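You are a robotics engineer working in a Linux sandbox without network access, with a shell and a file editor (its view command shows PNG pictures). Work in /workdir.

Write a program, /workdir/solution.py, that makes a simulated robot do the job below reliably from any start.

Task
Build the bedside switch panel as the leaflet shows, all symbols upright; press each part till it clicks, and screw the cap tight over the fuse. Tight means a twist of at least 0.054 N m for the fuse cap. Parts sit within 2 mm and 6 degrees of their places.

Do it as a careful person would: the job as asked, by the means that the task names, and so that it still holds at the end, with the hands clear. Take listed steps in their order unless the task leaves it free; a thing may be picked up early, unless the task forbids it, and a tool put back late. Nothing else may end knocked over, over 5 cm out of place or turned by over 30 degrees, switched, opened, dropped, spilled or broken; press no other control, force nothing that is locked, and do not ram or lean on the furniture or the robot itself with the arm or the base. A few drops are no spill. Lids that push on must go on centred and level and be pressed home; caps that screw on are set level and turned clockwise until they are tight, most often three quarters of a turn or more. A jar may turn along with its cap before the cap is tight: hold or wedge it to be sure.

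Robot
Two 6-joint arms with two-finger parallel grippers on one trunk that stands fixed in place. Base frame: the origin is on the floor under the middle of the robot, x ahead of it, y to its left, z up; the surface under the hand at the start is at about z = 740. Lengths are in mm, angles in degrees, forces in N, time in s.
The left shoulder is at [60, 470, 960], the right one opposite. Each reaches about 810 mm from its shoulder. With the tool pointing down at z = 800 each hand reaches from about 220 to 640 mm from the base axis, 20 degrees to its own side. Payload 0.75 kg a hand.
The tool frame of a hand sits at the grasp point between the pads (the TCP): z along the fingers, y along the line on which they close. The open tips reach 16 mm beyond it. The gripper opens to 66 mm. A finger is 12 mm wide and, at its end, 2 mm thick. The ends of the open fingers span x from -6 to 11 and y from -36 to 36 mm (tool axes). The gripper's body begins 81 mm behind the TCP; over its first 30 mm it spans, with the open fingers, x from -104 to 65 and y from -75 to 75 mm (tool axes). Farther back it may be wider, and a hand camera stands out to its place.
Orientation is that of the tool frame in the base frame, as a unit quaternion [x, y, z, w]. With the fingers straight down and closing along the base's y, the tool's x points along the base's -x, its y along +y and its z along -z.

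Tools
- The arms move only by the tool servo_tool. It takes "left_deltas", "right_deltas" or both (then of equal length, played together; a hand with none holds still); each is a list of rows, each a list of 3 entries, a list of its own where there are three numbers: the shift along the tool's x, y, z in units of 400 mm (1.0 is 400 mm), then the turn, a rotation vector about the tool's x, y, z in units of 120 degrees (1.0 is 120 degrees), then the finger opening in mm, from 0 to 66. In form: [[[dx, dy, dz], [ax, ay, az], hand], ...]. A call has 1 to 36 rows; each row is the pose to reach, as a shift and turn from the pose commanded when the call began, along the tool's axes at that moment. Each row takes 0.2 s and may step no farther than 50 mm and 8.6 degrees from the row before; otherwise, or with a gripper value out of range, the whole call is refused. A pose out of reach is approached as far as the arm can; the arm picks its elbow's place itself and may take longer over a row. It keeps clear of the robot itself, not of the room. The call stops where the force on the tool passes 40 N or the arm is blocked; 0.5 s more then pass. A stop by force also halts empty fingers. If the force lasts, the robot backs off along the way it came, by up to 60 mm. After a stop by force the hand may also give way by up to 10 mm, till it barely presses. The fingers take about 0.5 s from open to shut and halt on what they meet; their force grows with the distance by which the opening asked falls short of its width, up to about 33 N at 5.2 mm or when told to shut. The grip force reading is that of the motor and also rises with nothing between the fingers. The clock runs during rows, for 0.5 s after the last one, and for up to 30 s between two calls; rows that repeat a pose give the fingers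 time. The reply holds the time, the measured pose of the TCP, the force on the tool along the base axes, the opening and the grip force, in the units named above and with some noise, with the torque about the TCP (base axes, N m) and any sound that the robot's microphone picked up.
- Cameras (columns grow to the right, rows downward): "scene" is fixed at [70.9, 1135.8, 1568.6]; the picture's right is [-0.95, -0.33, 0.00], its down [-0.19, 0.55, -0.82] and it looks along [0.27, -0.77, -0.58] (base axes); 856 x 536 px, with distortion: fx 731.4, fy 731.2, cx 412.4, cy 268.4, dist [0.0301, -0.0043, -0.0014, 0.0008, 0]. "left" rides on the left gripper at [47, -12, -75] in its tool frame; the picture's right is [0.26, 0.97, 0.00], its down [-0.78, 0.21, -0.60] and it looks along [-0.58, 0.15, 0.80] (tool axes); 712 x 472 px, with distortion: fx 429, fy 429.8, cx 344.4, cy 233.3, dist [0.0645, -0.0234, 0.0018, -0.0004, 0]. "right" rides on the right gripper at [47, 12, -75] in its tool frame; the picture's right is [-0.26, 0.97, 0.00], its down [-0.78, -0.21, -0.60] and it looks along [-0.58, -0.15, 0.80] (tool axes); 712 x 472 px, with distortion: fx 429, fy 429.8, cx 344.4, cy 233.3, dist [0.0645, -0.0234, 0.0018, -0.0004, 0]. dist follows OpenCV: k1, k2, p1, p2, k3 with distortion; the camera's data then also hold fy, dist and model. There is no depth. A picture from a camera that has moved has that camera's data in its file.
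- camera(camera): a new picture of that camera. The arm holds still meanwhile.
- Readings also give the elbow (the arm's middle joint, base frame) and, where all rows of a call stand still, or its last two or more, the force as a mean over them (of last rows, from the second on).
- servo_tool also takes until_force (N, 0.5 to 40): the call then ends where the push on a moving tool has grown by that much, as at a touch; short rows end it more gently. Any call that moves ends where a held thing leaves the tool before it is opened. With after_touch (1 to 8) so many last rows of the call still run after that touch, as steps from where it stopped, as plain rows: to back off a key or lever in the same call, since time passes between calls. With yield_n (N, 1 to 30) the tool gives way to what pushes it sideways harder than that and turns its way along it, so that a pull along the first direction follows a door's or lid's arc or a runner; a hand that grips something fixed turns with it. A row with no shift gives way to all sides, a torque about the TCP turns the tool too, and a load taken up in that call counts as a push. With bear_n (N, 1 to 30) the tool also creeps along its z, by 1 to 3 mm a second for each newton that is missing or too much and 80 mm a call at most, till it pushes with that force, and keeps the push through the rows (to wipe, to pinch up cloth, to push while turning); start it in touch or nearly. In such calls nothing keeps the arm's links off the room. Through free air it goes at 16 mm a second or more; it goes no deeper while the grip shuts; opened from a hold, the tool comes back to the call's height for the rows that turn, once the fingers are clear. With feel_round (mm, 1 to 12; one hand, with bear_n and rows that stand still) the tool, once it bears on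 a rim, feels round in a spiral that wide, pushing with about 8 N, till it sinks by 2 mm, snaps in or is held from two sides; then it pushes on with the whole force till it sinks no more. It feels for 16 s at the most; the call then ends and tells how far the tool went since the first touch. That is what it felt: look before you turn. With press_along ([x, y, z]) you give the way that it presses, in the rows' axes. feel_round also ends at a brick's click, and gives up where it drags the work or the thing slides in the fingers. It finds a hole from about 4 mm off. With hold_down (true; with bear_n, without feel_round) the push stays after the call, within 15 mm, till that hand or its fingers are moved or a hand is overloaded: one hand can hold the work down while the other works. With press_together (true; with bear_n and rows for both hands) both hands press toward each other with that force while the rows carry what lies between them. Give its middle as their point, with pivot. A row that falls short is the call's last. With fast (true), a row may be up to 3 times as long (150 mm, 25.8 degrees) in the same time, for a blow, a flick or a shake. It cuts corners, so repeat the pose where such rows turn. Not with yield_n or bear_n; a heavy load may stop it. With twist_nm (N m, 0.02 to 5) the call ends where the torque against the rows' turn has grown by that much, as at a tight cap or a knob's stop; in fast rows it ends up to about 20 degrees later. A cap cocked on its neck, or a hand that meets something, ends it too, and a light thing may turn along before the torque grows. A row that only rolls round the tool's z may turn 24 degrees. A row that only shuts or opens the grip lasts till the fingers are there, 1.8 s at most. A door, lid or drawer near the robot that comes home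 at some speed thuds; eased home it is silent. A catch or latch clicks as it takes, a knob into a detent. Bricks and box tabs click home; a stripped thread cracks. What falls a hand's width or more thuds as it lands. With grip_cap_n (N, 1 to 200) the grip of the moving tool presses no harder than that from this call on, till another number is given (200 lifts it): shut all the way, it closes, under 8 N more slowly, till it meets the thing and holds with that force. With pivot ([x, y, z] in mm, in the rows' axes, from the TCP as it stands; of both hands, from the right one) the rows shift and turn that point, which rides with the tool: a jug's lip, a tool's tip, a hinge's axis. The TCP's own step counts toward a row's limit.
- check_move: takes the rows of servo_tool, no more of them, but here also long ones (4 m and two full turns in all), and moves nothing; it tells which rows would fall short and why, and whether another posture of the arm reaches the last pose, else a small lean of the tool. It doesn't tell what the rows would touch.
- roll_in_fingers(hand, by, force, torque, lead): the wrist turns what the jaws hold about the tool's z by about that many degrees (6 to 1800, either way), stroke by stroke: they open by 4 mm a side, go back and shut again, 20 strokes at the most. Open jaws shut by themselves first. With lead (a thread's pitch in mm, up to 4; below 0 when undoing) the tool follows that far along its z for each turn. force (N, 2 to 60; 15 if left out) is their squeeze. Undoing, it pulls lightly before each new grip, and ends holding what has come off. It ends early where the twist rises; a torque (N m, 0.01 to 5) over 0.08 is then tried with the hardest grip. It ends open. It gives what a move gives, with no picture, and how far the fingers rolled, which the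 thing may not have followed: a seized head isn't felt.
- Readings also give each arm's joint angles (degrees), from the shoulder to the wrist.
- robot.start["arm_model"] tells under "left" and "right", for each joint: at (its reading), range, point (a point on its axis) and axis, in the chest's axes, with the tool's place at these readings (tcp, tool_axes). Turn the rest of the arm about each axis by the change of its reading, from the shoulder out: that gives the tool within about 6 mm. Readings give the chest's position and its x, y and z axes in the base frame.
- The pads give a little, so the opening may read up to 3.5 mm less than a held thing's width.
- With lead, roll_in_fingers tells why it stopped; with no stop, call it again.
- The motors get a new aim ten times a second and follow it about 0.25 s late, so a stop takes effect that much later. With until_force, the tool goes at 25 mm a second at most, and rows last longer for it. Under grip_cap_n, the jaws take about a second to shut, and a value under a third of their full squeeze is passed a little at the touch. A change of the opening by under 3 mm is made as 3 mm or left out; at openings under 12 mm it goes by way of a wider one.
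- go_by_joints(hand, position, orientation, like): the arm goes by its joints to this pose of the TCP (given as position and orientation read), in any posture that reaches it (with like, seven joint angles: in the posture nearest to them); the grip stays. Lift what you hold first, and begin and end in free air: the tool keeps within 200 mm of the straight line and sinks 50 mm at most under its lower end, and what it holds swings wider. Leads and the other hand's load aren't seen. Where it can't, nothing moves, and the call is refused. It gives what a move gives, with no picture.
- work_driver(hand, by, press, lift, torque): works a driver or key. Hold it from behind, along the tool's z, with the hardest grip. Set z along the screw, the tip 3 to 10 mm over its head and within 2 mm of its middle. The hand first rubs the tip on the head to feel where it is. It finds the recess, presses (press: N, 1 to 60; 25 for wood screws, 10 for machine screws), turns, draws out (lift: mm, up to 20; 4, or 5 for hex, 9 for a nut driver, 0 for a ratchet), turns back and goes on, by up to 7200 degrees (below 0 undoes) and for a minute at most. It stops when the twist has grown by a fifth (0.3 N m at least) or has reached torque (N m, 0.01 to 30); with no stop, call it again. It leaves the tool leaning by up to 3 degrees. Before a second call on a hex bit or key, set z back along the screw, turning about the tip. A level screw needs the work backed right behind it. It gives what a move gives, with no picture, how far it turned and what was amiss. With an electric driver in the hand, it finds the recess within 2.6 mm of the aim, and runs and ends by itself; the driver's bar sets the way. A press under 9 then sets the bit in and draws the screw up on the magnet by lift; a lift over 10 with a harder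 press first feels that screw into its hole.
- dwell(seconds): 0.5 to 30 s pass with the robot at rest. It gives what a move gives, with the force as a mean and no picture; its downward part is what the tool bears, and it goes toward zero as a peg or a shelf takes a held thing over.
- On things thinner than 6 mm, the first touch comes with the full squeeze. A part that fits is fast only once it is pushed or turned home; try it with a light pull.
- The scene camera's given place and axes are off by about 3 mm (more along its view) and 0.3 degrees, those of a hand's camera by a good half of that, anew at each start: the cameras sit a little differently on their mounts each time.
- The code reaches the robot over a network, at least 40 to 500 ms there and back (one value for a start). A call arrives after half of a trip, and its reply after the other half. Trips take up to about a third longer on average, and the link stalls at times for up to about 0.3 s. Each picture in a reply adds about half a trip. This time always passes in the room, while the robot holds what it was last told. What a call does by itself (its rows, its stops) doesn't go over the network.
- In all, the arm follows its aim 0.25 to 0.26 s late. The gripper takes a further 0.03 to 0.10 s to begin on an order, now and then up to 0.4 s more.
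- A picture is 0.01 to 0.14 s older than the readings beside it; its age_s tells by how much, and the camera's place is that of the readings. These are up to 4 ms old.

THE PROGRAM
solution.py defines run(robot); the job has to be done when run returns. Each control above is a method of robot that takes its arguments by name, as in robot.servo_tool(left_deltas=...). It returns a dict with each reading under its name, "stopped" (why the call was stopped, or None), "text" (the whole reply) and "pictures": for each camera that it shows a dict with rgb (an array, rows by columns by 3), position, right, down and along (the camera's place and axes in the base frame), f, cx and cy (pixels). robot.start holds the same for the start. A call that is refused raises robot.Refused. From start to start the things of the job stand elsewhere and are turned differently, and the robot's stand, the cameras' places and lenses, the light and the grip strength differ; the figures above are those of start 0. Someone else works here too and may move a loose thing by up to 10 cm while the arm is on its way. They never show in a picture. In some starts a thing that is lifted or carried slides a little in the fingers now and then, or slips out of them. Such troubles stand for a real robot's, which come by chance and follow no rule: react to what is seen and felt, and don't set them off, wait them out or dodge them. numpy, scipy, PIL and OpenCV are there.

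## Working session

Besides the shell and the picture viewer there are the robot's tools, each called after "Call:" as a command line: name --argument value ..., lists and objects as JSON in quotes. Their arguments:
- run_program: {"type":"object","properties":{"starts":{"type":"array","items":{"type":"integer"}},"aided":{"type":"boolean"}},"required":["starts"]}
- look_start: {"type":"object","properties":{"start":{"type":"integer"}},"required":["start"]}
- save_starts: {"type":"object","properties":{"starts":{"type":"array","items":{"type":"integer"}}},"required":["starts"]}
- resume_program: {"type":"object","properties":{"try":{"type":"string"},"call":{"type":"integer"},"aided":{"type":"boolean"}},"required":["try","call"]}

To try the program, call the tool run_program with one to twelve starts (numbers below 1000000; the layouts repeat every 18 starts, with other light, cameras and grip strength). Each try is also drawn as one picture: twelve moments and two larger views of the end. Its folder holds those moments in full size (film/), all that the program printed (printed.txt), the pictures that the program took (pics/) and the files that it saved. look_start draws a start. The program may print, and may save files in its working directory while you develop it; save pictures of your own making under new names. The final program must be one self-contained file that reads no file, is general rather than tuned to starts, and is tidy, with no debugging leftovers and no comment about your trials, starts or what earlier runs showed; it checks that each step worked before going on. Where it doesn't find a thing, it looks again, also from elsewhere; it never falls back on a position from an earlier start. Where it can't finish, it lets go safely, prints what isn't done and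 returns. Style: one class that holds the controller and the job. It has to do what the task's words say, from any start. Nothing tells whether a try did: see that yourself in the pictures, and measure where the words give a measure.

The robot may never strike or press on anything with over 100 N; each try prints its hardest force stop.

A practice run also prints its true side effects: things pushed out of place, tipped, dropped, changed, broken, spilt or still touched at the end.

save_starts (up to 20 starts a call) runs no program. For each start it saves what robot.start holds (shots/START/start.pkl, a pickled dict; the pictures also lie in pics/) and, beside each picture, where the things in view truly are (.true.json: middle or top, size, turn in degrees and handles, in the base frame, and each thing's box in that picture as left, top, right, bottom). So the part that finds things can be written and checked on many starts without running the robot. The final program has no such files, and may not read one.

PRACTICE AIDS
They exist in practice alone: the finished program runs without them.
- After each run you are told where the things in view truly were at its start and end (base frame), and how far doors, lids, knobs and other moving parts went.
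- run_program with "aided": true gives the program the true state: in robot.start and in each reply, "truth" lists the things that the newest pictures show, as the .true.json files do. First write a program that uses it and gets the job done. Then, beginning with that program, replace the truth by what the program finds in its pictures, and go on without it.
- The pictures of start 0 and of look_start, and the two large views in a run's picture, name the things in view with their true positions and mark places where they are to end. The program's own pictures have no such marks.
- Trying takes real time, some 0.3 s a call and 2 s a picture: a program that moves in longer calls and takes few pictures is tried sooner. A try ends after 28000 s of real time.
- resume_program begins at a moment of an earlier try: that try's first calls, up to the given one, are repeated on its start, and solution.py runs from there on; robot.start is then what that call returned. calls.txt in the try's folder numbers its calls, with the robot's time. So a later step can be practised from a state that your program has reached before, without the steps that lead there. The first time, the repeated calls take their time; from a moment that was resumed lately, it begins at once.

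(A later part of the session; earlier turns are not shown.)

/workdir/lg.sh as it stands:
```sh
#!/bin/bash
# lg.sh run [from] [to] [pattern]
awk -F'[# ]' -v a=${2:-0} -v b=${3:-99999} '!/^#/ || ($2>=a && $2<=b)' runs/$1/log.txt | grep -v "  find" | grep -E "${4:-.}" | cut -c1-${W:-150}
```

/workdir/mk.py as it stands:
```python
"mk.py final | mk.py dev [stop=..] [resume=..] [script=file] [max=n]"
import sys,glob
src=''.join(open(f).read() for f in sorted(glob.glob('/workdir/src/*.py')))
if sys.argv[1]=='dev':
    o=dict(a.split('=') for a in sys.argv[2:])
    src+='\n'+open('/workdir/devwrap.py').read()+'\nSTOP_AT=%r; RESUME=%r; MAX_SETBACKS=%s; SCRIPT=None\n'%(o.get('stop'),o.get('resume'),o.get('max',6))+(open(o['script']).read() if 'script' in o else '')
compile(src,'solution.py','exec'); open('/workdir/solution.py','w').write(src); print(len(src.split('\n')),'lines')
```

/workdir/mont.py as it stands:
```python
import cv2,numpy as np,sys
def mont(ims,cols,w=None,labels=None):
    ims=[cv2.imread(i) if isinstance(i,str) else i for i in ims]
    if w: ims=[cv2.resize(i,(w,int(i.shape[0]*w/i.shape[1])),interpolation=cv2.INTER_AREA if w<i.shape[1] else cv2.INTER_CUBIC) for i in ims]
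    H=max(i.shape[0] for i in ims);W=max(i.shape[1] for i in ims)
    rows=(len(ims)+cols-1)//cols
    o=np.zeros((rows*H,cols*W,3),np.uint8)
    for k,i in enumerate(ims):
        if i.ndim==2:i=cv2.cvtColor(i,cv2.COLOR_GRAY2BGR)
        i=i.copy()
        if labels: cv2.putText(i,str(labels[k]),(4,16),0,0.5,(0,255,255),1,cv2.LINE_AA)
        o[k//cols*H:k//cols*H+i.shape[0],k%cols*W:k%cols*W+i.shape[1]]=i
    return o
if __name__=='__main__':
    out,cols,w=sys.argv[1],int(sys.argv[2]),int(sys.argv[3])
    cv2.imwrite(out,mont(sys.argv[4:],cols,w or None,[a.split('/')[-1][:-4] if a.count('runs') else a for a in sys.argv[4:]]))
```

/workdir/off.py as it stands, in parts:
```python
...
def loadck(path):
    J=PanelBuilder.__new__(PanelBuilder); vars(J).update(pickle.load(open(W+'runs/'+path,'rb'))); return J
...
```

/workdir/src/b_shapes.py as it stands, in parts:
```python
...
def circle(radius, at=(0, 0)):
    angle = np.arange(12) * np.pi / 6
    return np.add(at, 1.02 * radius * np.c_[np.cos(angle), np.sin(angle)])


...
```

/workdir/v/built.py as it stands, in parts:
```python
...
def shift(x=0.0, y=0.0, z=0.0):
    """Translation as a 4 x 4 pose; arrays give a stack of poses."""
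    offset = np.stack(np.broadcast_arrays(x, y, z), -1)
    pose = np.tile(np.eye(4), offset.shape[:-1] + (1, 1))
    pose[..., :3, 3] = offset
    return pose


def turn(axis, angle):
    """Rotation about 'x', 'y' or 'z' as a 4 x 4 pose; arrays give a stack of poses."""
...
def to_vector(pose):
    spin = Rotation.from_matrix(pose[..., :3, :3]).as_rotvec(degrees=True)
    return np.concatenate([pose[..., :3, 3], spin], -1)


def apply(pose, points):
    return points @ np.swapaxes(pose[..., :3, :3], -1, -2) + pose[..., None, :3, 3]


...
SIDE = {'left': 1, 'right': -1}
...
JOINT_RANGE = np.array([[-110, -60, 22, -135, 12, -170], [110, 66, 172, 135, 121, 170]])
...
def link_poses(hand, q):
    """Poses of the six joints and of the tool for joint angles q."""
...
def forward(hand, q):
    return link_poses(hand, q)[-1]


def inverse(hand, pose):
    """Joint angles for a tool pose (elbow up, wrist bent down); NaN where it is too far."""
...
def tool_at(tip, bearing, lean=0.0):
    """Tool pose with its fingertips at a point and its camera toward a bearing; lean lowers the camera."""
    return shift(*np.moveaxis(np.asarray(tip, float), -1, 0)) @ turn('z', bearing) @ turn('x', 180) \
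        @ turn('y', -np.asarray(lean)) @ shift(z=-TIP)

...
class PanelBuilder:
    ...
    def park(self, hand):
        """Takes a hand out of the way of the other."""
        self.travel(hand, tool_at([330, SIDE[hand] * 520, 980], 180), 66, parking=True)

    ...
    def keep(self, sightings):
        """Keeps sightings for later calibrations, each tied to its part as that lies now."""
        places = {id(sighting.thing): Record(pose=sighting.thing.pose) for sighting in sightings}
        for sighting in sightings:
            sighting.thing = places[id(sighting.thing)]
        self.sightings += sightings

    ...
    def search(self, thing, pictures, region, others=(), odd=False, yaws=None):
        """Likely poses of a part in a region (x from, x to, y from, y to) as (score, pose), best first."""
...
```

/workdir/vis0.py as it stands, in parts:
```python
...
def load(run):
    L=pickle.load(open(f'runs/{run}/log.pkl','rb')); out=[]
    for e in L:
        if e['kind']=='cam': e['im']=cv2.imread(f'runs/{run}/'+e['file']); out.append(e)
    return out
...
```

Call:
run_program --starts '[0,8,10,3]' --aided true

```text
start 0: the program ran to its end; ended at 481 s after 209 calls; force stops 0; side effects: none; picture: runs/043_start0/film.png
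truly, at the start (base frame, mm): switch panel base middle [566.0, 102.0, 766.0], turned -100.0 degrees; fuse middle [440.0, -208.0, 756.0], turned -90.0 degrees; grid frame middle [620.0, 347.0, 745.0], turned 82.0 degrees; light switch middle [448.0, 296.0, 751.0], turned 116.0 degrees; light switch middle [478.0, -90.0, 751.0], turned -23.0 degrees; lamp switch middle [363.0, 426.0, 751.0], turned -50.0 degrees; cooling switch middle [443.0, 369.0, 751.0], turned -157.0 degrees; fan regulator middle [380.0, -105.0, 761.0], turned -169.0 degrees; socket module middle [401.0, 129.0, 755.0], turned -27.0 degrees; charger module middle [412.0, -307.0, 751.0], turned 31.0 degrees; privacy switch middle [437.0, 455.0, 751.0], turned 90.0 degrees; housekeeping switch middle [373.0, 18.0, 751.0], turned 93.0 degrees; fuse holder middle [321.0, 174.0, 751.0], turned -169.0 degrees; fuse cap middle [300.0, -131.0, 749.0], turned -77.0 degrees; cover plate middle [613.0, -189.0, 745.0], turned 89.0 degrees; regulator knob middle [486.0, -315.0, 747.0], turned 172.0 degrees
truly, at the end (base frame, mm): switch panel base middle [394.0, 16.0, 766.0], turned -102.0 degrees; grid frame middle [644.0, 282.0, 745.0], turned 82.0 degrees; light switch middle [448.0, 296.0, 751.0], turned 116.0 degrees; lamp switch middle [363.0, 426.0, 751.0], turned -50.0 degrees; cooling switch middle [443.0, 369.0, 751.0], turned -157.0 degrees; fan regulator middle [349.0, -141.0, 761.0], turned -4.0 degrees; socket module middle [359.0, 326.0, 756.0], turned 99.0 degrees; charger module middle [412.0, -307.0, 751.0], turned 31.0 degrees; privacy switch middle [437.0, 455.0, 751.0], turned 90.0 degrees; fuse holder middle [343.0, 235.0, 751.0], turned 40.0 degrees; fuse cap middle [300.0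, -131.0, 749.0], turned -77.0 degrees; cover plate middle [613.0, -189.0, 745.0], turned 89.0 degrees; vane middle [377.0, -482.0, 778.0], turned -90.0 degrees; vane middle [377.0, -438.0, 778.0], turned -90.0 degrees; vane middle [457.0, -482.0, 778.0], turned -90.0 degrees; pickle pot middle [424.0, 567.0, 759.0], turned -90.0 degrees
base the arm was stopped on its way
frame there is no way to take it
frame there is no way to take it
frame there is no way to take it
frame there is no way to take it
frame there is no way to take it
frame there is no way to take it
frame there is no way to take it
Not fitted: frame, light, light, lamp, cooling, regulator, socket, charger, privacy, housekeeping, holder, cover, fuse, cap, knob

start 8: the program ran to its end; ended at 161 s after 81 calls; force stops 0; side effects: none; picture: runs/043_start8/film.png
truly, at the start (base frame, mm): switch panel base middle [586.0, 119.0, 766.0], turned -14.0 degrees; fuse middle [410.0, -194.0, 756.0], turned -95.0 degrees; grid frame middle [572.0, 361.0, 745.0], turned -166.0 degrees; light switch middle [393.0, 232.0, 751.0], turned -26.0 degrees; light switch middle [320.0, 13.0, 751.0], turned -166.0 degrees; lamp switch middle [387.0, 73.0, 751.0], turned -5.0 degrees; cooling switch middle [346.0, 141.0, 751.0], turned -16.0 degrees; fan regulator middle [371.0, -306.0, 761.0], turned 62.0 degrees; socket module middle [410.0, 385.0, 755.0], turned 114.0 degrees; charger module middle [329.0, -92.0, 751.0], turned 135.0 degrees; privacy switch middle [358.0, 463.0, 751.0], turned -149.0 degrees; housekeeping switch middle [415.0, 140.0, 751.0], turned -158.0 degrees; fuse holder middle [420.0, -29.0, 751.0], turned -9.0 degrees; fuse cap middle [331.0, -186.0, 759.0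], turned -119.0 degrees; cover plate middle [586.0, -185.0, 745.0], turned -75.0 degrees; regulator knob middle [578.0, -194.0, 757.0], turned 94.0 degrees
truly, at the end (base frame, mm): switch panel base middle [586.0, 119.0, 766.0], turned -14.0 degrees; grid frame middle [572.0, 361.0, 745.0], turned -166.0 degrees; light switch middle [354.0, 321.0, 751.0], turned 80.0 degrees; light switch middle [320.0, 13.0, 751.0], turned -166.0 degrees; lamp switch middle [387.0, 73.0, 751.0], turned -5.0 degrees; cooling switch middle [346.0, 141.0, 751.0], turned -16.0 degrees; fan regulator middle [371.0, -306.0, 761.0], turned 62.0 degrees; socket module middle [410.0, 385.0, 755.0], turned 114.0 degrees; charger module middle [329.0, -92.0, 751.0], turned 135.0 degrees; privacy switch middle [358.0, 463.0, 751.0], turned -149.0 degrees; housekeeping switch middle [415.0, 140.0, 751.0], turned -158.0 degrees; fuse holder middle [420.0, -29.0, 751.0], turned -9.0 degrees; fuse cap middle [331.0, -186.0, 759.0], turned -119.0 degrees; cover plate middle [586.0, -185.0, 745.0], turned -75.0 degrees; regulator knob middle [578.0, -194.0, 757.0], turned 94.0 degrees; vane middle [377.0, -482.0, 778.0], turned -90.0 degrees
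base the arm was stopped on its way
base the arm was stopped on its way
base the arm was stopped on its way
base the arm was stopped on its way
base the arm was stopped on its way
base the arm was stopped on its way
base the arm was stopped on its way
Not fitted: frame, light, light, lamp, cooling, regulator, socket, charger, privacy, housekeeping, holder, cover, fuse, cap, knob

start 10: the program ran to its end; ended at 1051 s after 707 calls; force stops 0; side effects: none; picture: runs/043_start10/film.png
truly, at the start (base frame, mm): switch panel base middle [526.0, 156.0, 766.0], turned -92.0 degrees; fuse middle [352.0, -134.0, 756.0], turned -86.0 degrees; grid frame middle [496.0, 383.0, 745.0], turned -88.0 degrees; light switch middle [380.0, 134.0, 751.0], turned 153.0 degrees; light switch middle [370.0, -22.0, 757.0], turned -76.0 degrees; lamp switch middle [332.0, 425.0, 751.0], turned 168.0 degrees; cooling switch middle [351.0, 211.0, 751.0], turned 138.0 degrees; fan regulator middle [359.0, 42.0, 761.0], turned 173.0 degrees; socket module middle [507.0, 531.0, 755.0], turned -2.0 degrees; charger module middle [339.0, -216.0, 751.0], turned -159.0 degrees; privacy switch middle [290.0, 509.0, 751.0], turned 48.0 degrees; housekeeping switch middle [286.0, 72.0, 751.0], turned 96.0 degrees; fuse holder middle [278.0, -53.0, 751.0], turned 166.0 degrees; fuse cap middle [369.0, -71.0, 749.0], turned 9.0 degrees; cover plate middle [515.0, -134.0, 745.0], turned -82.0 degrees; regulator knob middle [608.0, -135.0, 751.0], turned 82.0 degrees
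truly, at the end (base frame, mm): switch panel base middle [346.0, 92.0, 766.0], turned -90.0 degrees; fuse middle [352.0, -134.0, 756.0], turned -86.0 degrees; grid frame middle [496.0, 383.0, 745.0], turned -88.0 degrees; light switch middle [297.0, 277.0, 751.0], turned 60.0 degrees; light switch middle [369.0, -27.0, 758.0], turned -88.0 degrees; lamp switch middle [332.0, 425.0, 751.0], turned 168.0 degrees; cooling switch middle [359.0, 306.0, 751.0], turned 79.0 degrees; fan regulator middle [299.0, 350.0, 761.0], turned 99.0 degrees; socket module middle [507.0, 531.0, 755.0], turned -2.0 degrees; charger module middle [339.0, -216.0, 751.0], turned -159.0 degrees; privacy switch middle [290.0, 509.0, 751.0], turned 48.0 degrees; housekeeping switch middle [373.0, 365.0, 751.0], turned -140.0 degrees; fuse holder middle [398.0, -202.0, 751.0], turned 139.0 degrees; fuse cap middle [369.0, -71.0, 749.0], turned 9.0 degrees; cover plate middle [515.0, -134.0, 745.0], turned -82.0 degrees; regulator knob middle [608.0, -135.0, 751.0], turned 82.0 degrees
frame it is nowhere to be seen
frame it is nowhere to be seen
frame it is nowhere to be seen
frame it is nowhere to be seen
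frame it is nowhere to be seen
frame it is nowhere to be seen
frame it is nowhere to be seen
Not fitted: frame, light, light, lamp, cooling, regulator, socket, charger, privacy, housekeeping, holder, cover, fuse, cap, knob

start 3: the program ran to its end; ended at 86 s after 59 calls; force stops 0; side effects: none; picture: runs/043_start3/film.png
truly, at the start (base frame, mm): switch panel base middle [598.0, -30.0, 766.0], turned -92.0 degrees; grid frame middle [639.0, 262.0, 745.0], turned -177.0 degrees; light switch middle [346.0, 385.0, 751.0], turned -80.0 degrees; light switch middle [319.0, -226.0, 751.0], turned -57.0 degrees; lamp switch middle [464.0, -30.0, 751.0], turned 165.0 degrees; cooling switch middle [343.0, 53.0, 751.0], turned 83.0 degrees; fan regulator middle [395.0, -163.0, 761.0], turned 38.0 degrees; socket module middle [337.0, 135.0, 755.0], turned -174.0 degrees; charger module middle [404.0, -8.0, 751.0], turned 10.0 degrees; privacy switch middle [419.0, 321.0, 751.0], turned 176.0 degrees; housekeeping switch middle [437.0, 66.0, 751.0], turned -8.0 degrees; fuse holder middle [351.0, 226.0, 751.0], turned -65.0 degrees; fuse cap middle [326.0, -128.0, 749.0], turned 143.0 degrees; cover plate middle [570.0, -273.0, 745.0], turned 82.0 degrees; regulator knob middle [605.0, -220.0, 752.0], turned -159.0 degrees; fuse block middle [386.0, -339.0, 745.0], turned -75.0 degrees
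truly, at the end (base frame, mm): switch panel base middle [598.0, -30.0, 766.0], turned -92.0 degrees; grid frame middle [639.0, 262.0, 745.0], turned -177.0 degrees; light switch middle [346.0, 385.0, 751.0], turned -80.0 degrees; cooling switch middle [343.0, 53.0, 751.0], turned 83.0 degrees; socket module middle [337.0, 135.0, 755.0], turned -174.0 degrees; charger module middle [404.0, -8.0, 751.0], turned 10.0 degrees; privacy switch middle [419.0, 321.0, 751.0], turned 176.0 degrees; housekeeping switch middle [437.0, 66.0, 751.0], turned -8.0 degrees; fuse holder middle [351.0, 226.0, 751.0], turned -65.0 degrees; cover plate middle [570.0, -273.0, 745.0], turned 82.0 degrees; regulator knob middle [605.0, -220.0, 752.0], turned -159.0 degrees; pickle pot middle [424.0, 467.0, 759.0], turned -90.0 degrees; breakfast box inner wall middle [489.0, 551.0, 741.0], turned to -0.0 degrees (shut 90.0, open 0.0); switch panel leaflet middle [834.0, -61.0, 873.0], turned -96.0 degrees; cashew packet middle [546.0, 467.0, 751.0], turned 3.0 degrees
truly, parts that move: breakfast box inner wall turns from 90 (shut) to 0 (open) degrees: -0 at the start, -0 to -0 on the way, -0 at the end
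CRASH
```

```bash
cd /workdir; sort -n /tmp/mem.txt | tail -1; tail -14 runs/043_start3/log.txt | cut -c1-160; echo; ./lg.sh 043_start8 | tail -22; echo; ./lg.sh 043_start0 | grep -v "slide push" | tail -42; echo; ./lg.sh 043_start10 | grep -v "slide push" | grep -A14 "==== frame" | head -30
```

```text
2810
    ~~~~^^^^^^^^^^^^
  File "solution.py", line 1587, in prepare
    self.read_face(thing, picture)
    ~~~~~~~~~~~~~~^^^^^^^^^^^^^^^^
  File "solution.py", line 1014, in read_face
    elif len(readings) > 1 and value > max(0.05, 2 * max(v for v, t, p in readings if t.kind == twin.kind
                                                     ~~~^^^^^^^^^^^^^^^^^^^^^^^^^^^^^^^^^^^^^^^^^^^^^^^^^
                                                        and not np.allclose(p, pose))):
                                                        ^^^^^^^^^^^^^^^^^^^^^^^^^^^^^
ValueError: max() iterable argument is empty

#59 ==== end real 147 sim 86
#59 cpu 51 rss 746
#59 ==== end real 147 sim 86

#75   plan cooling left lean 45 q [65.0 32.0 128.0 -108.0 34.0 153.0] -> [325.0 265.0 0.0] y-140.0 t0.0 0.4s
#76     left hand out of reach, approached as far as the arm can: row 1 (row 1: the arm would meet the robot
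#76 !! SETBACK <run_path>.Setback: the arm was stopped on its way
#76   drag left [-43.9 -72.0 53.2] -> [404.4 125.9 0.0] y-43.5 t0.0
#76 ==== take cooling real 185 sim 151
#76   plan cooling left lean 45 q [65.0 32.0 128.0 -108.0 34.0 153.0] -> [325.0 265.0 0.0] y-140.0 t0.0 0.4s
#77     left hand out of reach, approached as far as the arm can: row 1 (row 1: the arm would meet the robot
#77 !! SETBACK <run_path>.Setback: the arm was stopped on its way
#77   drag left [-43.9 -72.0 53.2] -> [404.4 125.9 0.0] y-43.5 t0.0
#77 ==== take cooling real 186 sim 152
#77   plan cooling left lean 45 q [65.0 32.0 128.0 -108.0 34.0 153.0] -> [325.0 265.0 0.0] y-140.0 t0.0 0.5s
#78     left hand out of reach, approached as far as the arm can: row 1 (row 1: the arm would meet the robot
#78 !! SETBACK <run_path>.Setback: the arm was stopped on its way
#78   drag left [-43.9 -72.0 53.2] -> [404.4 125.9 0.0] y-43.5 t0.0
#78 ==== take cooling real 187 sim 154
#78   plan cooling left lean 45 q [65.0 32.0 128.0 -108.0 34.0 153.0] -> [325.0 265.0 0.0] y-140.0 t0.0 0.4s
#79     left hand out of reach, approached as far as the arm can: row 1 (row 1: the arm would meet the robot
#79 !! SETBACK <run_path>.Setback: the arm was stopped on its way
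#79 ==== clearing the hands real 188 sim 155
#81 ==== end real 191 sim 161
#81 cpu 61 rss 747
#81 ==== end real 191 sim 161

#106     right hand out of reach, approached as far as the arm can: row 26 (row 26: the arm would meet the ro
#106 !! SETBACK <run_path>.Setback: the arm was stopped on its way
#108   hold light w 43.8 0.93/135 [-0.2 -0.7 0.2 -0.0 0.5 -0.6] | true light d=[-4.6 -1.0 0.3] y-91 t85 z766.0
#112   drag left [60.1 -72.0 53.2] -> [396.0 13.2 0.0] y-101.4 t0.0
#112 ==== take housekeeping real 247 sim 262
#112   plan housekeeping right lean 40 q [48.0 46.0 90.0 64.0 29.0 -100.0] -> [490.0 -245.0 0.0] y-100.0 t0.0 0.5s
#114   observe housekeeping True 0.78/164 [367.6 34.0 9.5] y93.0 t86.0 known moved 0.4 0.3 | true housekeeping d=[-4.5 -1.3 -0.3] y93 t86 z739.0
#114   plan housekeeping right lean 40 q [48.0 45.0 90.0 64.0 29.0 -100.0] -> [490.0 -245.0 0.0] y-100.0 t0.0 0.3s
#122   hold housekeeping w 43.8 0.69/128 [0.8 -0.5 -0.5 0.1 -3.1 0.2] | true housekeeping d=[-4.8 -1.5 -0.3] y-100 t4 z759.0
#127   drag left [60.1 -72.0 53.2] -> [396.0 13.2 0.0] y-101.4 t0.0
#127 ==== take base real 268 sim 296
#127   drag left [60.1 -72.0 53.2] -> [396.0 13.2 0.0] y-101.4 t0.0
#130   observe base True 0.84/160 [562.0 101.1 0.0] y-100.2 t0.0  moved 0.3 0.0 | true base d=[-4.5 -0.8 0.0] y-100 t0 z740.0
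#130   drag left [60.1 -72.0 53.2] -> [396.1 13.1 0.0] y-101.4 t0.0
#145   observe base True 0.89/406 [390.1 15.7 0.0] y-101.7 t0.0  moved 6.5 0.3 | true base d=[-4.4 -0.2 0.0] y-102 t0 z740.0
#162 calibrate 6 share 1.00 ['[390.0 15.7 0.0] y-101.7 t0.0']
#162 ==== frame real 313 sim 373
#162   plan frame left lean 12 q [17.0 61.0 48.0 -14.0 72.0 -75.0] -> None 0.0s
#165   observe frame True 0.61/415 [643.9 304.5 0.0] y82.2 t0.0  moved 49.7 0.1 | true frame d=[-0.1 22.5 0.5] y82 t0 z740.0
#165 !! SETBACK <run_path>.Setback: there is no way to take it
#171   observe frame True 0.82/1225 [640.6 282.1 -0.0] y82.2 t0.0  moved 22.6 0.0 | true frame d=[-3.4 0.1 0.4] y82 t0 z740.0
#171 ==== take frame real 332 sim 397
#171 !! SETBACK <run_path>.Setback: there is no way to take it
#177   observe frame True 0.83/1302 [640.5 282.0 -0.0] y82.2 t0.0  moved 0.1 0.0 | true frame d=[-3.5 0.0 0.4] y82 t0 z740.0
#177 ==== take frame real 341 sim 413
#177 !! SETBACK <run_path>.Setback: there is no way to take it
#183   observe frame True 0.83/1307 [640.7 282.0 -0.0] y82.2 t0.0  moved 0.2 0.0 | true frame d=[-3.3 -0.0 0.4] y82 t0 z740.0
#183 ==== take frame real 349 sim 425
#183 !! SETBACK <run_path>.Setback: there is no way to take it
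#189   observe frame True 0.82/1307 [640.7 282.0 -0.0] y82.2 t0.0  moved 0.1 0.0 | true frame d=[-3.3 -0.0 0.4] y82 t0 z740.0
#189 ==== take frame real 357 sim 438
#189 !! SETBACK <run_path>.Setback: there is no way to take it
#195   observe frame True 0.83/1313 [640.6 282.1 -0.0] y82.2 t0.0  moved 0.1 0.0 | true frame d=[-3.4 0.1 0.4] y82 t0 z740.0
#195 ==== take frame real 365 sim 450
#195 !! SETBACK <run_path>.Setback: there is no way to take it
#201   observe frame True 0.84/1308 [640.6 282.0 -0.0] y82.2 t0.0  moved 0.0 0.0 | true frame d=[-3.4 0.0 0.4] y82 t0 z740.0
#201 ==== take frame real 372 sim 462
#201 !! SETBACK <run_path>.Setback: there is no way to take it
#207   observe frame True 0.82/1304 [640.6 282.1 -0.0] y82.3 t0.0  moved 0.1 0.1 | true frame d=[-3.4 0.1 0.4] y82 t0 z740.0
#209 ==== end real 382 sim 480
#209 cpu 76 rss 745
#209 ==== end real 382 sim 480

#173 ==== frame real 291 sim 312
#249 !! SETBACK <run_path>.Setback: it is nowhere to be seen
#325 !! SETBACK <run_path>.Setback: it is nowhere to be seen
#401 !! SETBACK <run_path>.Setback: it is nowhere to be seen
#477 !! SETBACK <run_path>.Setback: it is nowhere to be seen
#553 !! SETBACK <run_path>.Setback: it is nowhere to be seen
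#629 !! SETBACK <run_path>.Setback: it is nowhere to be seen
#705 !! SETBACK <run_path>.Setback: it is nowhere to be seen
#705 ==== clearing the hands real 765 sim 1046
#707 ==== end real 767 sim 1051
#707 cpu 125 rss 745
#707 ==== end real 767 sim 1051
```

```bash
cd /workdir; grep "find" runs/043_start10/log.txt | cut -c1-100 | head -24; grep -h -o "out of reach.*" runs/043_start*/log.txt | sort | uniq -c; ./lg.sh 043_start8 60 75 | cut -c1-170; ./lg.sh 043_start0 98 108; ./lg.sh 043_start10 | grep -v "slide push" | sed -n 1,75p | cut -c1-140
```

```text
#59   find block True [314.9 -135.0 0.0] y95.0 t0.0
#59   find fuse True [359.1 -131.0 4.0] y95.0 t0.0
#59   find privacy True [296.7 526.2 9.5] y48.6 t86.0
#59   find cooling True [336.3 226.7 9.5] y138.7 t86.0
#59   find housekeeping True [282.8 92.0 9.5] y96.7 t86.0
#59   find holder True [261.2 -46.7 9.5] y167.3 t86.0
#59   find socket True [358.5 44.8 -0.0] y-7.0 t0.0
#59   find regulator True [501.4 536.4 -0.0] y178.2 t0.0
#59   find light True [363.4 146.0 9.5] y154.0 t86.0
#59   find light True [310.5 433.1 9.5] y168.1 t86.0
#59   find lamp True [355.9 -207.7 9.5] y22.0 t86.0
#59   find charger False None
#59   find knob True [616.0 -128.1 11.7] y6.9 t90.0
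#59   find cap True [370.6 -67.9 0.0] y-1.3 t0.0
#62   find cooling True [336.3 226.4 9.5] y138.9 t86.0
#74   find light False [363.4 146.0 9.5] y154.0 t86.0
#80   find light True [387.7 196.9 9.5] y155.1 t86.0
#84   find light True [387.3 196.8 9.5] y155.2 t86.0
#98   find housekeeping True [282.3 92.1 9.5] y97.1 t86.0
#113   find holder True [261.8 -46.8 9.5] y167.2 t86.0
#129   find regulator True [358.2 45.2 0.0] y-6.9 t0.0
#211   find charger False None
#249   find charger False None
#287   find charger False None
      6 out of reach, approached as far as the arm can: row 1 (row 1: the arm would meet the robot
      1 out of reach, approached as far as the arm can: row 15 (row 15: the arm would meet the rob
      1 out of reach, approached as far as the arm can: row 26 (row 26: the arm would meet the ro
#62   observe light True 0.77/152 [411.9 229.3 9.5] y-25.9 t86.0 known moved 0.6 0.1 | true light d=[3.3 4.9 -0.3] y-26 t86 z739.0
#62   plan light left lean 0 q [35.0 30.0 109.0 1.0 41.0 11.0] -> [358.0 342.0 9.5] y80.0 t86.0 0.6s
#67   hold light w 43.8 0.77/119 [0.7 -0.5 -0.6 -0.3 1.3 -0.8] | true light d=[1.5 3.9 -0.8] y82 t87 z760.0
#70     slide push 0.0 miss [-0.2 0.4 0.2] F [-2.7 1.1 4.7] w 43.8
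#72   drag left [-43.9 -72.0 53.2] -> [404.4 125.9 0.0] y-43.5 t0.0
#72 ==== take cooling real 180 sim 142
#72   plan cooling left lean 45 q [65.0 32.0 128.0 -108.0 34.0 153.0] -> [325.0 265.0 0.0] y-140.0 t0.0 0.4s
#73     left hand out of reach, approached as far as the arm can: row 15 (row 15: the arm would meet the rob
#73 !! SETBACK <run_path>.Setback: the arm was stopped on its way
#73   drag left [-43.9 -72.0 53.2] -> [404.4 125.9 0.0] y-43.5 t0.0
#73 ==== take cooling real 182 sim 147
#73   plan cooling left lean 45 q [65.0 32.0 128.0 -108.0 34.0 153.0] -> [325.0 265.0 0.0] y-140.0 t0.0 0.4s
#74     left hand out of reach, approached as far as the arm can: row 1 (row 1: the arm would meet the robot
#74 !! SETBACK <run_path>.Setback: the arm was stopped on its way
#74   drag left [-43.9 -72.0 53.2] -> [404.4 125.9 0.0] y-43.5 t0.0
#74 ==== take cooling real 183 sim 148
#74   plan cooling left lean 45 q [65.0 32.0 128.0 -108.0 34.0 153.0] -> [325.0 265.0 0.0] y-140.0 t0.0 0.4s
#75     left hand out of reach, approached as far as the arm can: row 1 (row 1: the arm would meet the robot
#75 !! SETBACK <run_path>.Setback: the arm was stopped on its way
#75   drag left [-43.9 -72.0 53.2] -> [404.4 125.9 0.0] y-43.5 t0.0
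#75 ==== take cooling real 184 sim 149
#75   plan cooling left lean 45 q [65.0 32.0 128.0 -108.0 34.0 153.0] -> [325.0 265.0 0.0] y-140.0 t0.0 0.4s
#99   drag left [60.1 -72.0 53.2] -> [396.0 13.2 0.0] y-101.4 t0.0
#99 ==== take light real 223 sim 226
#99   plan light right lean 40 q [58.0 54.0 72.0 -50.0 56.0 109.0] -> [325.0 -290.0 0.0] y140.0 t0.0 0.4s
#101   observe light True 0.68/164 [489.8 -97.6 9.5] y-23.2 t86.0 known moved 0.1 0.0 | true light d=[-4.1 -0.8 -0.3] y-23 t86 z739.0
#101   plan light right lean 40 q [58.0 54.0 72.0 -50.0 56.0 109.0] -> [325.0 -290.0 0.0] y140.0 t0.0 0.3s
#106     right hand out of reach, approached as far as the arm can: row 26 (row 26: the arm would meet the ro
#106 !! SETBACK <run_path>.Setback: the arm was stopped on its way
#108   hold light w 43.8 0.93/135 [-0.2 -0.7 0.2 -0.0 0.5 -0.6] | true light d=[-4.6 -1.0 0.3] y-91 t85 z766.0
#0 ==== survey real 0 sim 0
#38 calibrate 12 share 0.92 ['[523.5 159.1 0.0] y-91.6 t0.0', '[491.3 386.2 0.0] y-88.2 t0.0', '[514.4 -131.6 0.0] y99.0 t0.0']
#59 calibrate 27 share 1.00 ['[524.9 162.0 0.0] y-91.2 t0.0', '[491.9 388.7 0.0] y-87.8 t0.0', '[517.4 -129.2 0.0] y99.2 t0.0']
#59 calibrate 26 share 1.00 ['[524.9 162.0 0.0] y-91.2 t0.0', '[491.9 388.8 0.0] y-87.8 t0.0', '[517.4 -129.2 0.0] y99.2 t0.0']
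#59 ==== base real 154 sim 92
#59 berth [350.0 90.0 0.0] y-90.6 t0.0
#59   drag left [26.0 -72.0 54.0] -> [349.3 91.8 0.0] y-89.2 t0.0
#59   plan cooling left lean 0 q [43.0 30.0 110.0 -1.0 37.0 1.0] -> [358.0 327.0 9.5] y80.0 t86.0 0.5s
#62   observe cooling True 0.82/132 [336.3 226.4 9.5] y138.9 t86.0  moved 0.3 0.2 | true cooling d=[-1.7 4.0 -0.3] y138 t86 z739.0
#62   plan cooling left lean 0 q [43.0 30.0 110.0 -1.0 37.0 2.0] -> [358.0 327.0 9.5] y80.0 t86.0 0.8s
#68   hold cooling w 43.8 0.74/106 [0.9 0.8 0.7 -0.0 -2.0 -0.3] | true cooling d=[-3.7 4.1 0.4] y84 t86 z760.0
#72   drag left [26.0 -72.0 54.0] -> [349.3 91.8 0.0] y-89.2 t0.0
#72 ==== take light real 181 sim 145
#72   plan light left lean 0 q [47.0 40.0 90.0 -1.0 48.0 21.0] -> [303.7 295.0 9.5] y60.0 t86.0 0.5s
#74   observe light False 0.17/141 [363.4 146.0 9.5] y154.0 t86.0  moved 0.0 0.0 | true light d=[-26.0 -46.6 -0.3] y155 t86 z739.0
#84   observe light True 0.88/325 [387.3 196.8 9.5] y155.2 t86.0  moved 0.4 0.1 | true light d=[-2.0 4.6 -0.3] y155 t86 z739.0
#84   plan light left lean 0 q [41.0 37.0 95.0 -1.0 45.0 15.0] -> [303.7 295.0 9.5] y60.0 t86.0 0.7s
#86   observe light True 0.87/133 [387.7 196.6 9.5] y155.1 t86.0  moved 0.4 0.1 | true light d=[-1.6 4.4 -0.3] y155 t86 z739.0
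#86   plan light left lean 0 q [41.0 37.0 95.0 -1.0 45.0 15.0] -> [303.7 295.0 9.5] y60.0 t86.0 0.6s
#92   hold light w 43.8 0.65/104 [-0.7 0.8 0.2 -0.6 1.2 -0.1] | true light d=[-2.4 3.4 0.9] y58 t87 z761.0
#96   drag left [26.0 -72.0 54.0] -> [349.3 91.8 0.0] y-89.2 t0.0
#96 ==== take housekeeping real 208 sim 184
#96   plan housekeeping left lean 0 q [62.0 39.0 91.0 -1.0 47.0 -21.0] -> [356.7 358.9 9.5] y-140.0 t86.0 0.8s
#98   observe housekeeping True 0.67/132 [282.3 92.1 9.5] y97.1 t86.0  moved 0.5 0.5 | true housekeeping d=[-1.6 2.9 -0.3] y96 t86 z739.0
#98   plan housekeeping left lean 0 q [62.0 39.0 91.0 -1.0 47.0 -21.0] -> [356.7 358.9 9.5] y-140.0 t86.0 0.4s
#105   hold housekeeping w 43.8 0.86/105 [-0.6 -0.3 2.3 -1.3 1.5 -1.1] | true housekeeping d=[-3.1 3.8 0.4] y-146 t86 z760.0
#110   drag left [26.0 -72.0 54.0] -> [349.3 91.8 0.0] y-89.2 t0.0
#110 ==== take holder real 223 sim 205
#110   plan holder right lean 0 q [61.0 42.0 86.0 -2.0 56.0 77.0] -> [386.2 -188.5 9.5] y140.0 t86.0 0.7s
#113   observe holder True 0.79/122 [261.8 -46.8 9.5] y167.2 t86.0  moved 0.6 0.0 | true holder d=[1.3 2.3 -0.3] y166 t86 z739.0
#113   plan holder right lean 0 q [61.0 42.0 86.0 -2.0 56.0 77.0] -> [386.2 -188.5 9.5] y140.0 t86.0 0.8s
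#121   hold holder w 43.8 0.89/91 [-0.9 0.1 1.4 0.5 0.6 0.1] | true holder d=[3.2 3.7 1.5] y139 t86 z760.0
#126   drag left [26.0 -72.0 54.0] -> [349.3 91.8 0.0] y-89.2 t0.0
#126 ==== take regulator real 240 sim 231
#126   plan regulator left lean 10 q [54.0 42.0 82.0 8.0 46.0 131.0] -> [295.0 355.0 0.0] y100.0 t0.0 0.4s
#129   observe regulator True 0.97/119 [358.2 45.2 0.0] y173.1 t0.0 known moved 0.5 0.0 | true regulator d=[-0.8 3.2 0.0] y173 t0 z740.0
#129   plan regulator left lean 10 q [54.0 42.0 83.0 8.0 46.0 131.0] -> [295.0 355.0 0.0] y100.0 t0.0 0.4s
#135   hold regulator w 43.4 0.85/104 [-1.8 0.0 0.5 0.7 -0.2 -0.1] | true regulator d=[-3.2 3.2 0.0] y99 t1 z763.0
#140   drag left [26.0 -72.0 54.0] -> [349.3 91.8 0.0] y-89.2 t0.0
#140 ==== take base real 255 sim 256
#140   drag left [26.0 -72.0 54.0] -> [349.3 91.8 0.0] y-89.2 t0.0
#142   observe base True 0.87/151 [524.5 162.0 0.0] y-91.3 t0.0  moved 0.3 0.1 | true base d=[-2.0 6.0 0.0] y-92 t0 z740.0
#142   drag left [26.0 -72.0 54.0] -> [349.3 91.8 -0.0] y-89.2 t0.0
#156   observe base True 0.80/397 [345.4 94.7 0.0] y-89.1 t0.0  moved 4.9 0.1 | true base d=[-1.1 2.7 0.0] y-90 t0 z740.0
#173 calibrate 6 share 1.00 ['[345.0 94.5 0.0] y-89.1 t0.0']
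#173 ==== frame real 291 sim 312
#249 !! SETBACK <run_path>.Setback: it is nowhere to be seen
#325 !! SETBACK <run_path>.Setback: it is nowhere to be seen
#401 !! SETBACK <run_path>.Setback: it is nowhere to be seen
#477 !! SETBACK <run_path>.Setback: it is nowhere to be seen
#553 !! SETBACK <run_path>.Setback: it is nowhere to be seen
#629 !! SETBACK <run_path>.Setback: it is nowhere to be seen
#705 !! SETBACK <run_path>.Setback: it is nowhere to be seen
#705 ==== clearing the hands real 765 sim 1046
#707 ==== end real 767 sim 1051
#707 cpu 125 rss 745
#707 ==== end real 767 sim 1051
```

```bash
cd /workdir; grep -rh -o "would meet the robot.*" runs/*/printed.txt runs/*/log.txt 2>/dev/null | sort | uniq -c | head; ls runs/043_start8/*.pkl runs/043_start0/*.pkl | tr '\n' ' '; python3 - <<'E'
from off import *
for f,h in (('043_start8/ck_73.pkl','left'),('043_start8/ck_79.pkl','left')):
    J=loadck(f); a=J.arms[h]; print(a.q,a.read[:3,3]); print([l for l in J.reply['text'].split('\n') if 'reach' in l or 'allow' in l or 'elbow' in l])
    print([l[:3,3].round() for l in link_poses(h,a.q)], apply(a.read,np.array([[0,0,-96],[-104,0,-96],[65,0,-96.]])))
    print(a.read[:3,:3])
E
cat runs/043_start0/calls.txt | sed -n 104,109p
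```

```text
      6 would meet the robot
runs/043_start0/ck_0.pkl runs/043_start0/ck_112.pkl runs/043_start0/ck_127.pkl runs/043_start0/ck_162.pkl runs/043_start0/ck_171.pkl runs/043_start0/ck_177.pkl runs/043_start0/ck_183.pkl runs/043_start0/ck_189.pkl runs/043_start0/ck_195.pkl runs/043_start0/ck_201.pkl runs/043_start0/ck_209.pkl runs/043_start0/ck_59.pkl runs/043_start0/ck_73.pkl runs/043_start0/ck_86.pkl runs/043_start0/ck_99.pkl runs/043_start8/ck_0.pkl runs/043_start8/ck_59.pkl runs/043_start8/ck_72.pkl runs/043_start8/ck_73.pkl runs/043_start8/ck_74.pkl runs/043_start8/ck_75.pkl runs/043_start8/ck_76.pkl runs/043_start8/ck_77.pkl runs/043_start8/ck_78.pkl runs/043_start8/ck_79.pkl runs/043_start8/ck_81.pkl [ 71.36  22.   135.22 -94.7   35.6  148.15] [283.6 169.9 793. ]
['left_elbow: [114.0, 311.1, 1215.1]', "left hand out of reach, approached as far as the arm can: row 15 (row 15: the arm would meet the robot's body; short by 9.0 mm and 3.0 degrees)", 'right_elbow: [42.9, -467.0, 1265.0]', "left joints allow a turn about the tool's z of: [20.0, -20.0]"]
[array([ 60., 470., 960.]), array([ 60., 470., 960.]), array([ 114.,  311., 1216.]), array([151., 201., 939.]), array([151., 201., 939.]), array([151., 201., 939.]), array([284., 170., 793.])] [[219.81 184.73 863.19]
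 [294.87 172.12 934.07]
 [172.9  192.61 818.9 ]]
[[-0.72  0.19  0.66]
 [ 0.12  0.98 -0.15]
 [-0.68 -0.03 -0.73]]
[ 71.72  22.35 135.44 -95.32  35.8  148.68] [281.6 170.1 791. ]
['left_elbow: [113.2, 308.9, 1215.0]', "left hand out of reach, approached as far as the arm can: row 1 (row 1: the arm would meet the robot's body; short by 15.0 mm and 3.0 degrees)", 'right_elbow: [42.9, -467.0, 1265.0]', "left joints allow a turn about the tool's z of: [20.0, 0.0]"]
[array([ 60., 470., 960.]), array([ 60., 470., 960.]), array([ 113.,  309., 1215.]), array([149., 201., 937.]), array([149., 201., 937.]), array([149., 201., 937.]), array([282., 170., 791.])] [[217.76 185.09 861.11]
 [292.53 171.48 932.11]
 [171.03 193.61 816.74]]
[[-0.72  0.2   0.66]
 [ 0.13  0.98 -0.16]
 [-0.68 -0.03 -0.73]]
104 238.8 s servo_tool
105 240.7 s servo_tool
106 246.9 s servo_tool
107 254.4 s servo_tool
108 254.9 s camera
109 256.9 s servo_tool
```

View /workdir/runs/043_start8/film.png

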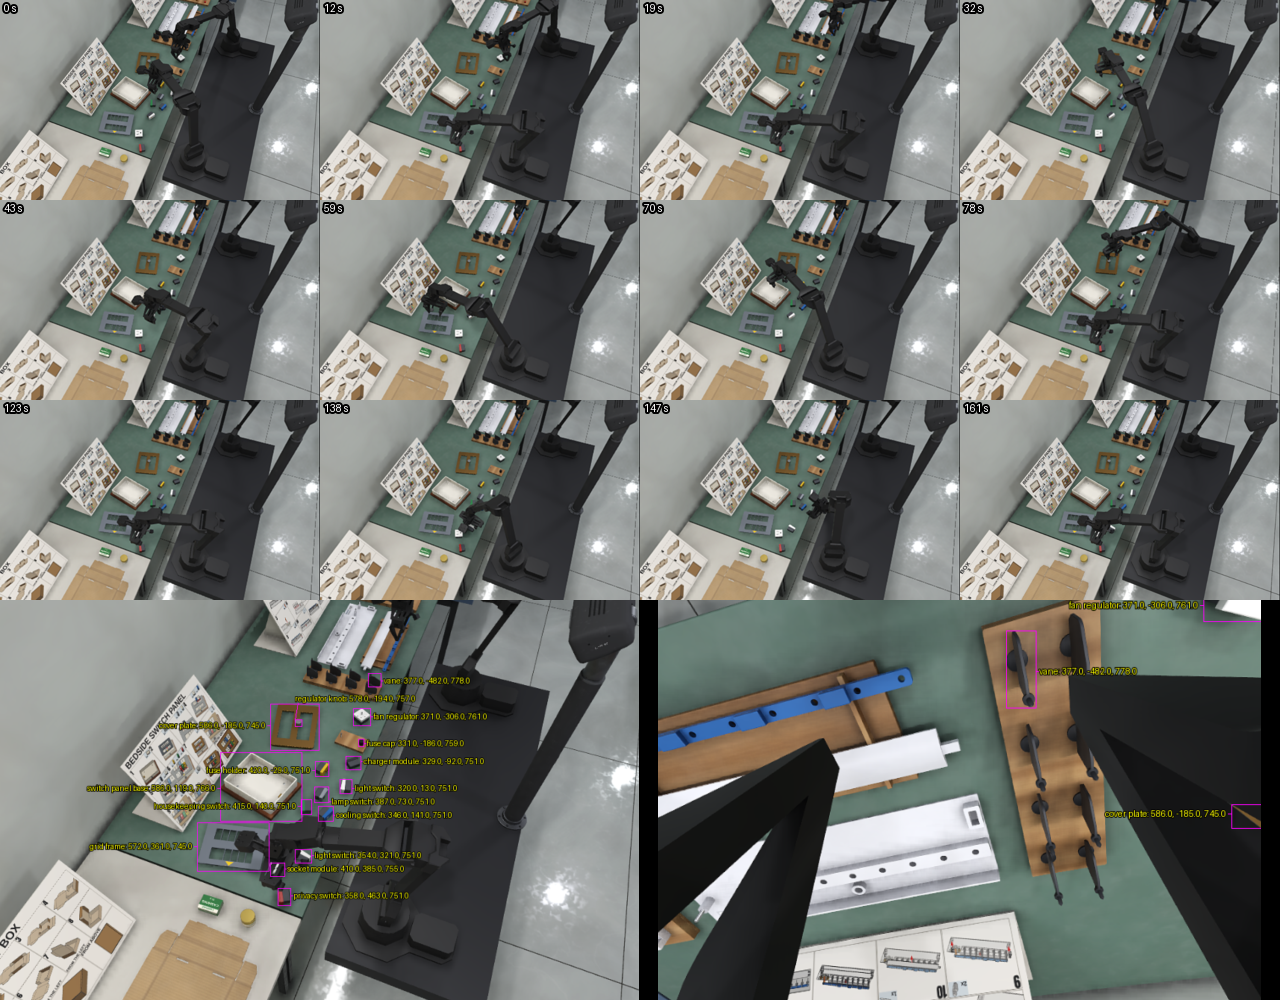

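```bash
cd /workdir; cat > s1.py <<'E'
def SCRIPT(J):
    rng=np.random.default_rng(int(J.arms['left'].q[0]*100)); out=[]
    for h in SIDE: J.park(h)
    for n in range(500):
        h=('left','right')[n%2]; a=J.arms[h]
        while True:
            tip=[rng.uniform(200,380),SIDE[h]*rng.uniform(-100,620),rng.uniform(742,880)]
            p=shift(*tip)@turn('z',rng.uniform(0,360))@turn('y',rng.uniform(0,52))@tool_at([0,0,0],rng.uniform(0,360))
            q=inverse(h,p)
            if np.isfinite(q).all() and (q>JOINT_RANGE[0]).all() and (q<JOINT_RANGE[1]).all() and apply(p,np.array([[0,0,-200.]]))[0,0]<260:
                up=shift(z=120)@p; q1=inverse(h,up)
                if np.isfinite(q1).all() and (q1>JOINT_RANGE[0]).all() and (q1<JOINT_RANGE[1]).all(): break
        way=list(forward(h,np.linspace(a.q,q1,6)[1:]))+[shift(z=z)@p for z in (90,60,40,20,0)]
        st=to_vector(inv(a.aim)@np.array(way))
        try: r=J.robot.check_move(**{h+'_deltas':[[(s[:3]/400).tolist(),(s[3:]/120).tolist(),66] for s in st]})['text']
        except Exception as e: r='EXC '+str(e)
        out.append((h,p,r))
    pickle.dump(out,open('keep.pkl','wb'))
E
python3 mk.py dev script=s1.py
```

```text
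1774 lines
```

Call:
run_program --starts '[8]'

```text
start 8: the program ran to its end; ended at 90 s after 502 calls; force stops 0; side effects: none; picture: runs/044_start8/film.png
truly, at the start (base frame, mm): switch panel base middle [586.0, 119.0, 766.0], turned -14.0 degrees; fuse middle [410.0, -194.0, 756.0], turned -95.0 degrees; grid frame middle [572.0, 361.0, 745.0], turned -166.0 degrees; light switch middle [393.0, 232.0, 751.0], turned -26.0 degrees; light switch middle [320.0, 13.0, 751.0], turned -166.0 degrees; lamp switch middle [387.0, 73.0, 751.0], turned -5.0 degrees; cooling switch middle [346.0, 141.0, 751.0], turned -16.0 degrees; fan regulator middle [371.0, -306.0, 761.0], turned 62.0 degrees; socket module middle [410.0, 385.0, 755.0], turned 114.0 degrees; charger module middle [329.0, -92.0, 751.0], turned 135.0 degrees; privacy switch middle [358.0, 463.0, 751.0], turned -149.0 degrees; housekeeping switch middle [415.0, 140.0, 751.0], turned -158.0 degrees; fuse holder middle [420.0, -29.0, 751.0], turned -9.0 degrees; fuse cap middle [331.0, -186.0, 759.0], turned -119.0 degrees; cover plate middle [586.0, -185.0, 745.0], turned -75.0 degrees; regulator knob middle [578.0, -194.0, 757.0], turned 94.0 degrees
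truly, at the end (base frame, mm): switch panel base middle [586.0, 119.0, 766.0], turned -14.0 degrees; grid frame middle [572.0, 361.0, 745.0], turned -166.0 degrees; light switch middle [393.0, 232.0, 751.0], turned -26.0 degrees; light switch middle [320.0, 13.0, 751.0], turned -166.0 degrees; lamp switch middle [387.0, 73.0, 751.0], turned -5.0 degrees; cooling switch middle [346.0, 141.0, 751.0], turned -16.0 degrees; fan regulator middle [371.0, -306.0, 761.0], turned 62.0 degrees; socket module middle [410.0, 385.0, 755.0], turned 114.0 degrees; charger module middle [329.0, -92.0, 751.0], turned 135.0 degrees; privacy switch middle [358.0, 463.0, 751.0], turned -149.0 degrees; housekeeping switch middle [415.0, 140.0, 751.0], turned -158.0 degrees; fuse holder middle [420.0, -29.0, 751.0], turned -9.0 degrees; fuse cap middle [331.0, -186.0, 759.0], turned -119.0 degrees; cover plate middle [586.0, -185.0, 745.0], turned -75.0 degrees; regulator knob middle [578.0, -194.0, 757.0], turned 94.0 degrees; vane middle [377.0, -482.0, 778.0], turned -90.0 degrees
```

```bash
cd /workdir; python3 - <<'E'
from off import *
import collections
D=pickle.load(open('runs/044_start8/keep.pkl','rb'))
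c=collections.Counter(re.sub(r'[\d.]+','N',r)[:150] for h,p,r in D)
for k,v in c.most_common(6): print(v,k)
print([r for h,p,r in D if 'meet' in r][0])
print(collections.Counter(w for h,p,r in D for w in re.findall(r'row \d+: ([^;)]*)',r)))
E
```

```text
268 every row is in reach
23 right hand would fall short: row N, N, N, N, N, N (row N: joint N at its end (N is at the shoulder); short by N mm and N degrees; another posture of t
20 left hand would fall short: row N (row N: the arm would meet the robot's body; short by N mm and N degrees; no clear posture reaches the last pose fro
20 left hand would fall short: row N, N, N, N, N, N (row N: joint N at its end (N is at the shoulder); short by N mm and N degrees; another posture of th
17 right hand would fall short: row N, N, N, N (row N: the arm would meet the robot's body; short by N mm and N degrees; no clear posture reaches the las
17 right hand would fall short: row N, N (row N: the arm would meet the robot's body; short by N mm and N degrees; no clear posture reaches the last pose
left hand would fall short: row 6, 7, 8, 9, 10 (row 6: the arm would meet the robot's body; short by 26.0 mm and 0.0 degrees; no clear posture reaches the last pose from here; it does with the tool turned by [-7.0, 19.0, -22.0] degrees about the base axes)
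Counter({"the arm would meet the robot's body": 136, 'joint 6 at its end (1 is at the shoulder': 96})
```

```bash
cd /workdir; cat > an11.py <<'E'
from off import *
D=pickle.load(open('runs/044_start8/keep.pkl','rb')); P=[];L=[];H=[];S=[]
for h,p,r in D:
    if 'joint 6' in r: continue
    m=re.search(r'short: row ([\d, ]+)',r); bad=[int(x) for x in m[1].split(',')] if m else []
    if bad and bad[0]<5: continue
    for k,z in zip(range(5,11),(120,90,60,40,20,0)):
        q=shift(z=z)@p
        if h=='right': M=np.diag([1,-1,1,1.]); q=M@q@M
        P.append(q); L.append(k in bad); S.append(float(re.search(r'short by ([\d.]+)',r)[1]) if k in bad else 0)
        if k in bad: break
P=np.array(P);L=np.array(L);S=np.array(S); print(len(L),L.sum())
J=loadck('043_start8/ck_73.pkl'); J.arms['left'].errors*=0
room=J.room('left',P); print('model ok & bad',((room>0)&L).sum(),'model bad & ok',((room<0)&~L).sum())
pickle.dump((P,L,S),open('v/keep.pkl','wb'))
im=np.full((900,1800,3),255,np.uint8)
for j,pt in enumerate(([0,0,0],[0,0,-96],[47,0,-96],[-60,0,-96],[0,0,-200])):
    x=apply(P,np.array([pt],float))[:,0]
    for a,l in zip(x,L):
        r=norm(a[:2]-[60,470])
        if r>230 or not l and r>200: cv2.circle(im,(int(j*360+(a[0]-40)),int(440-(a[2]-740)*1.3)),2,(0,0,255) if l else (0,160,0),-1)
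        cv2.circle(im,(int(j*360+r*.9),int(890-(a[2]-740)*1.3)),2,(0,0,255) if l else (0,160,0),-1)
cv2.imwrite('v/m.png',im)
E
python3 an11.py
```

```text
2193 136
model ok & bad 69 model bad & ok 654
```

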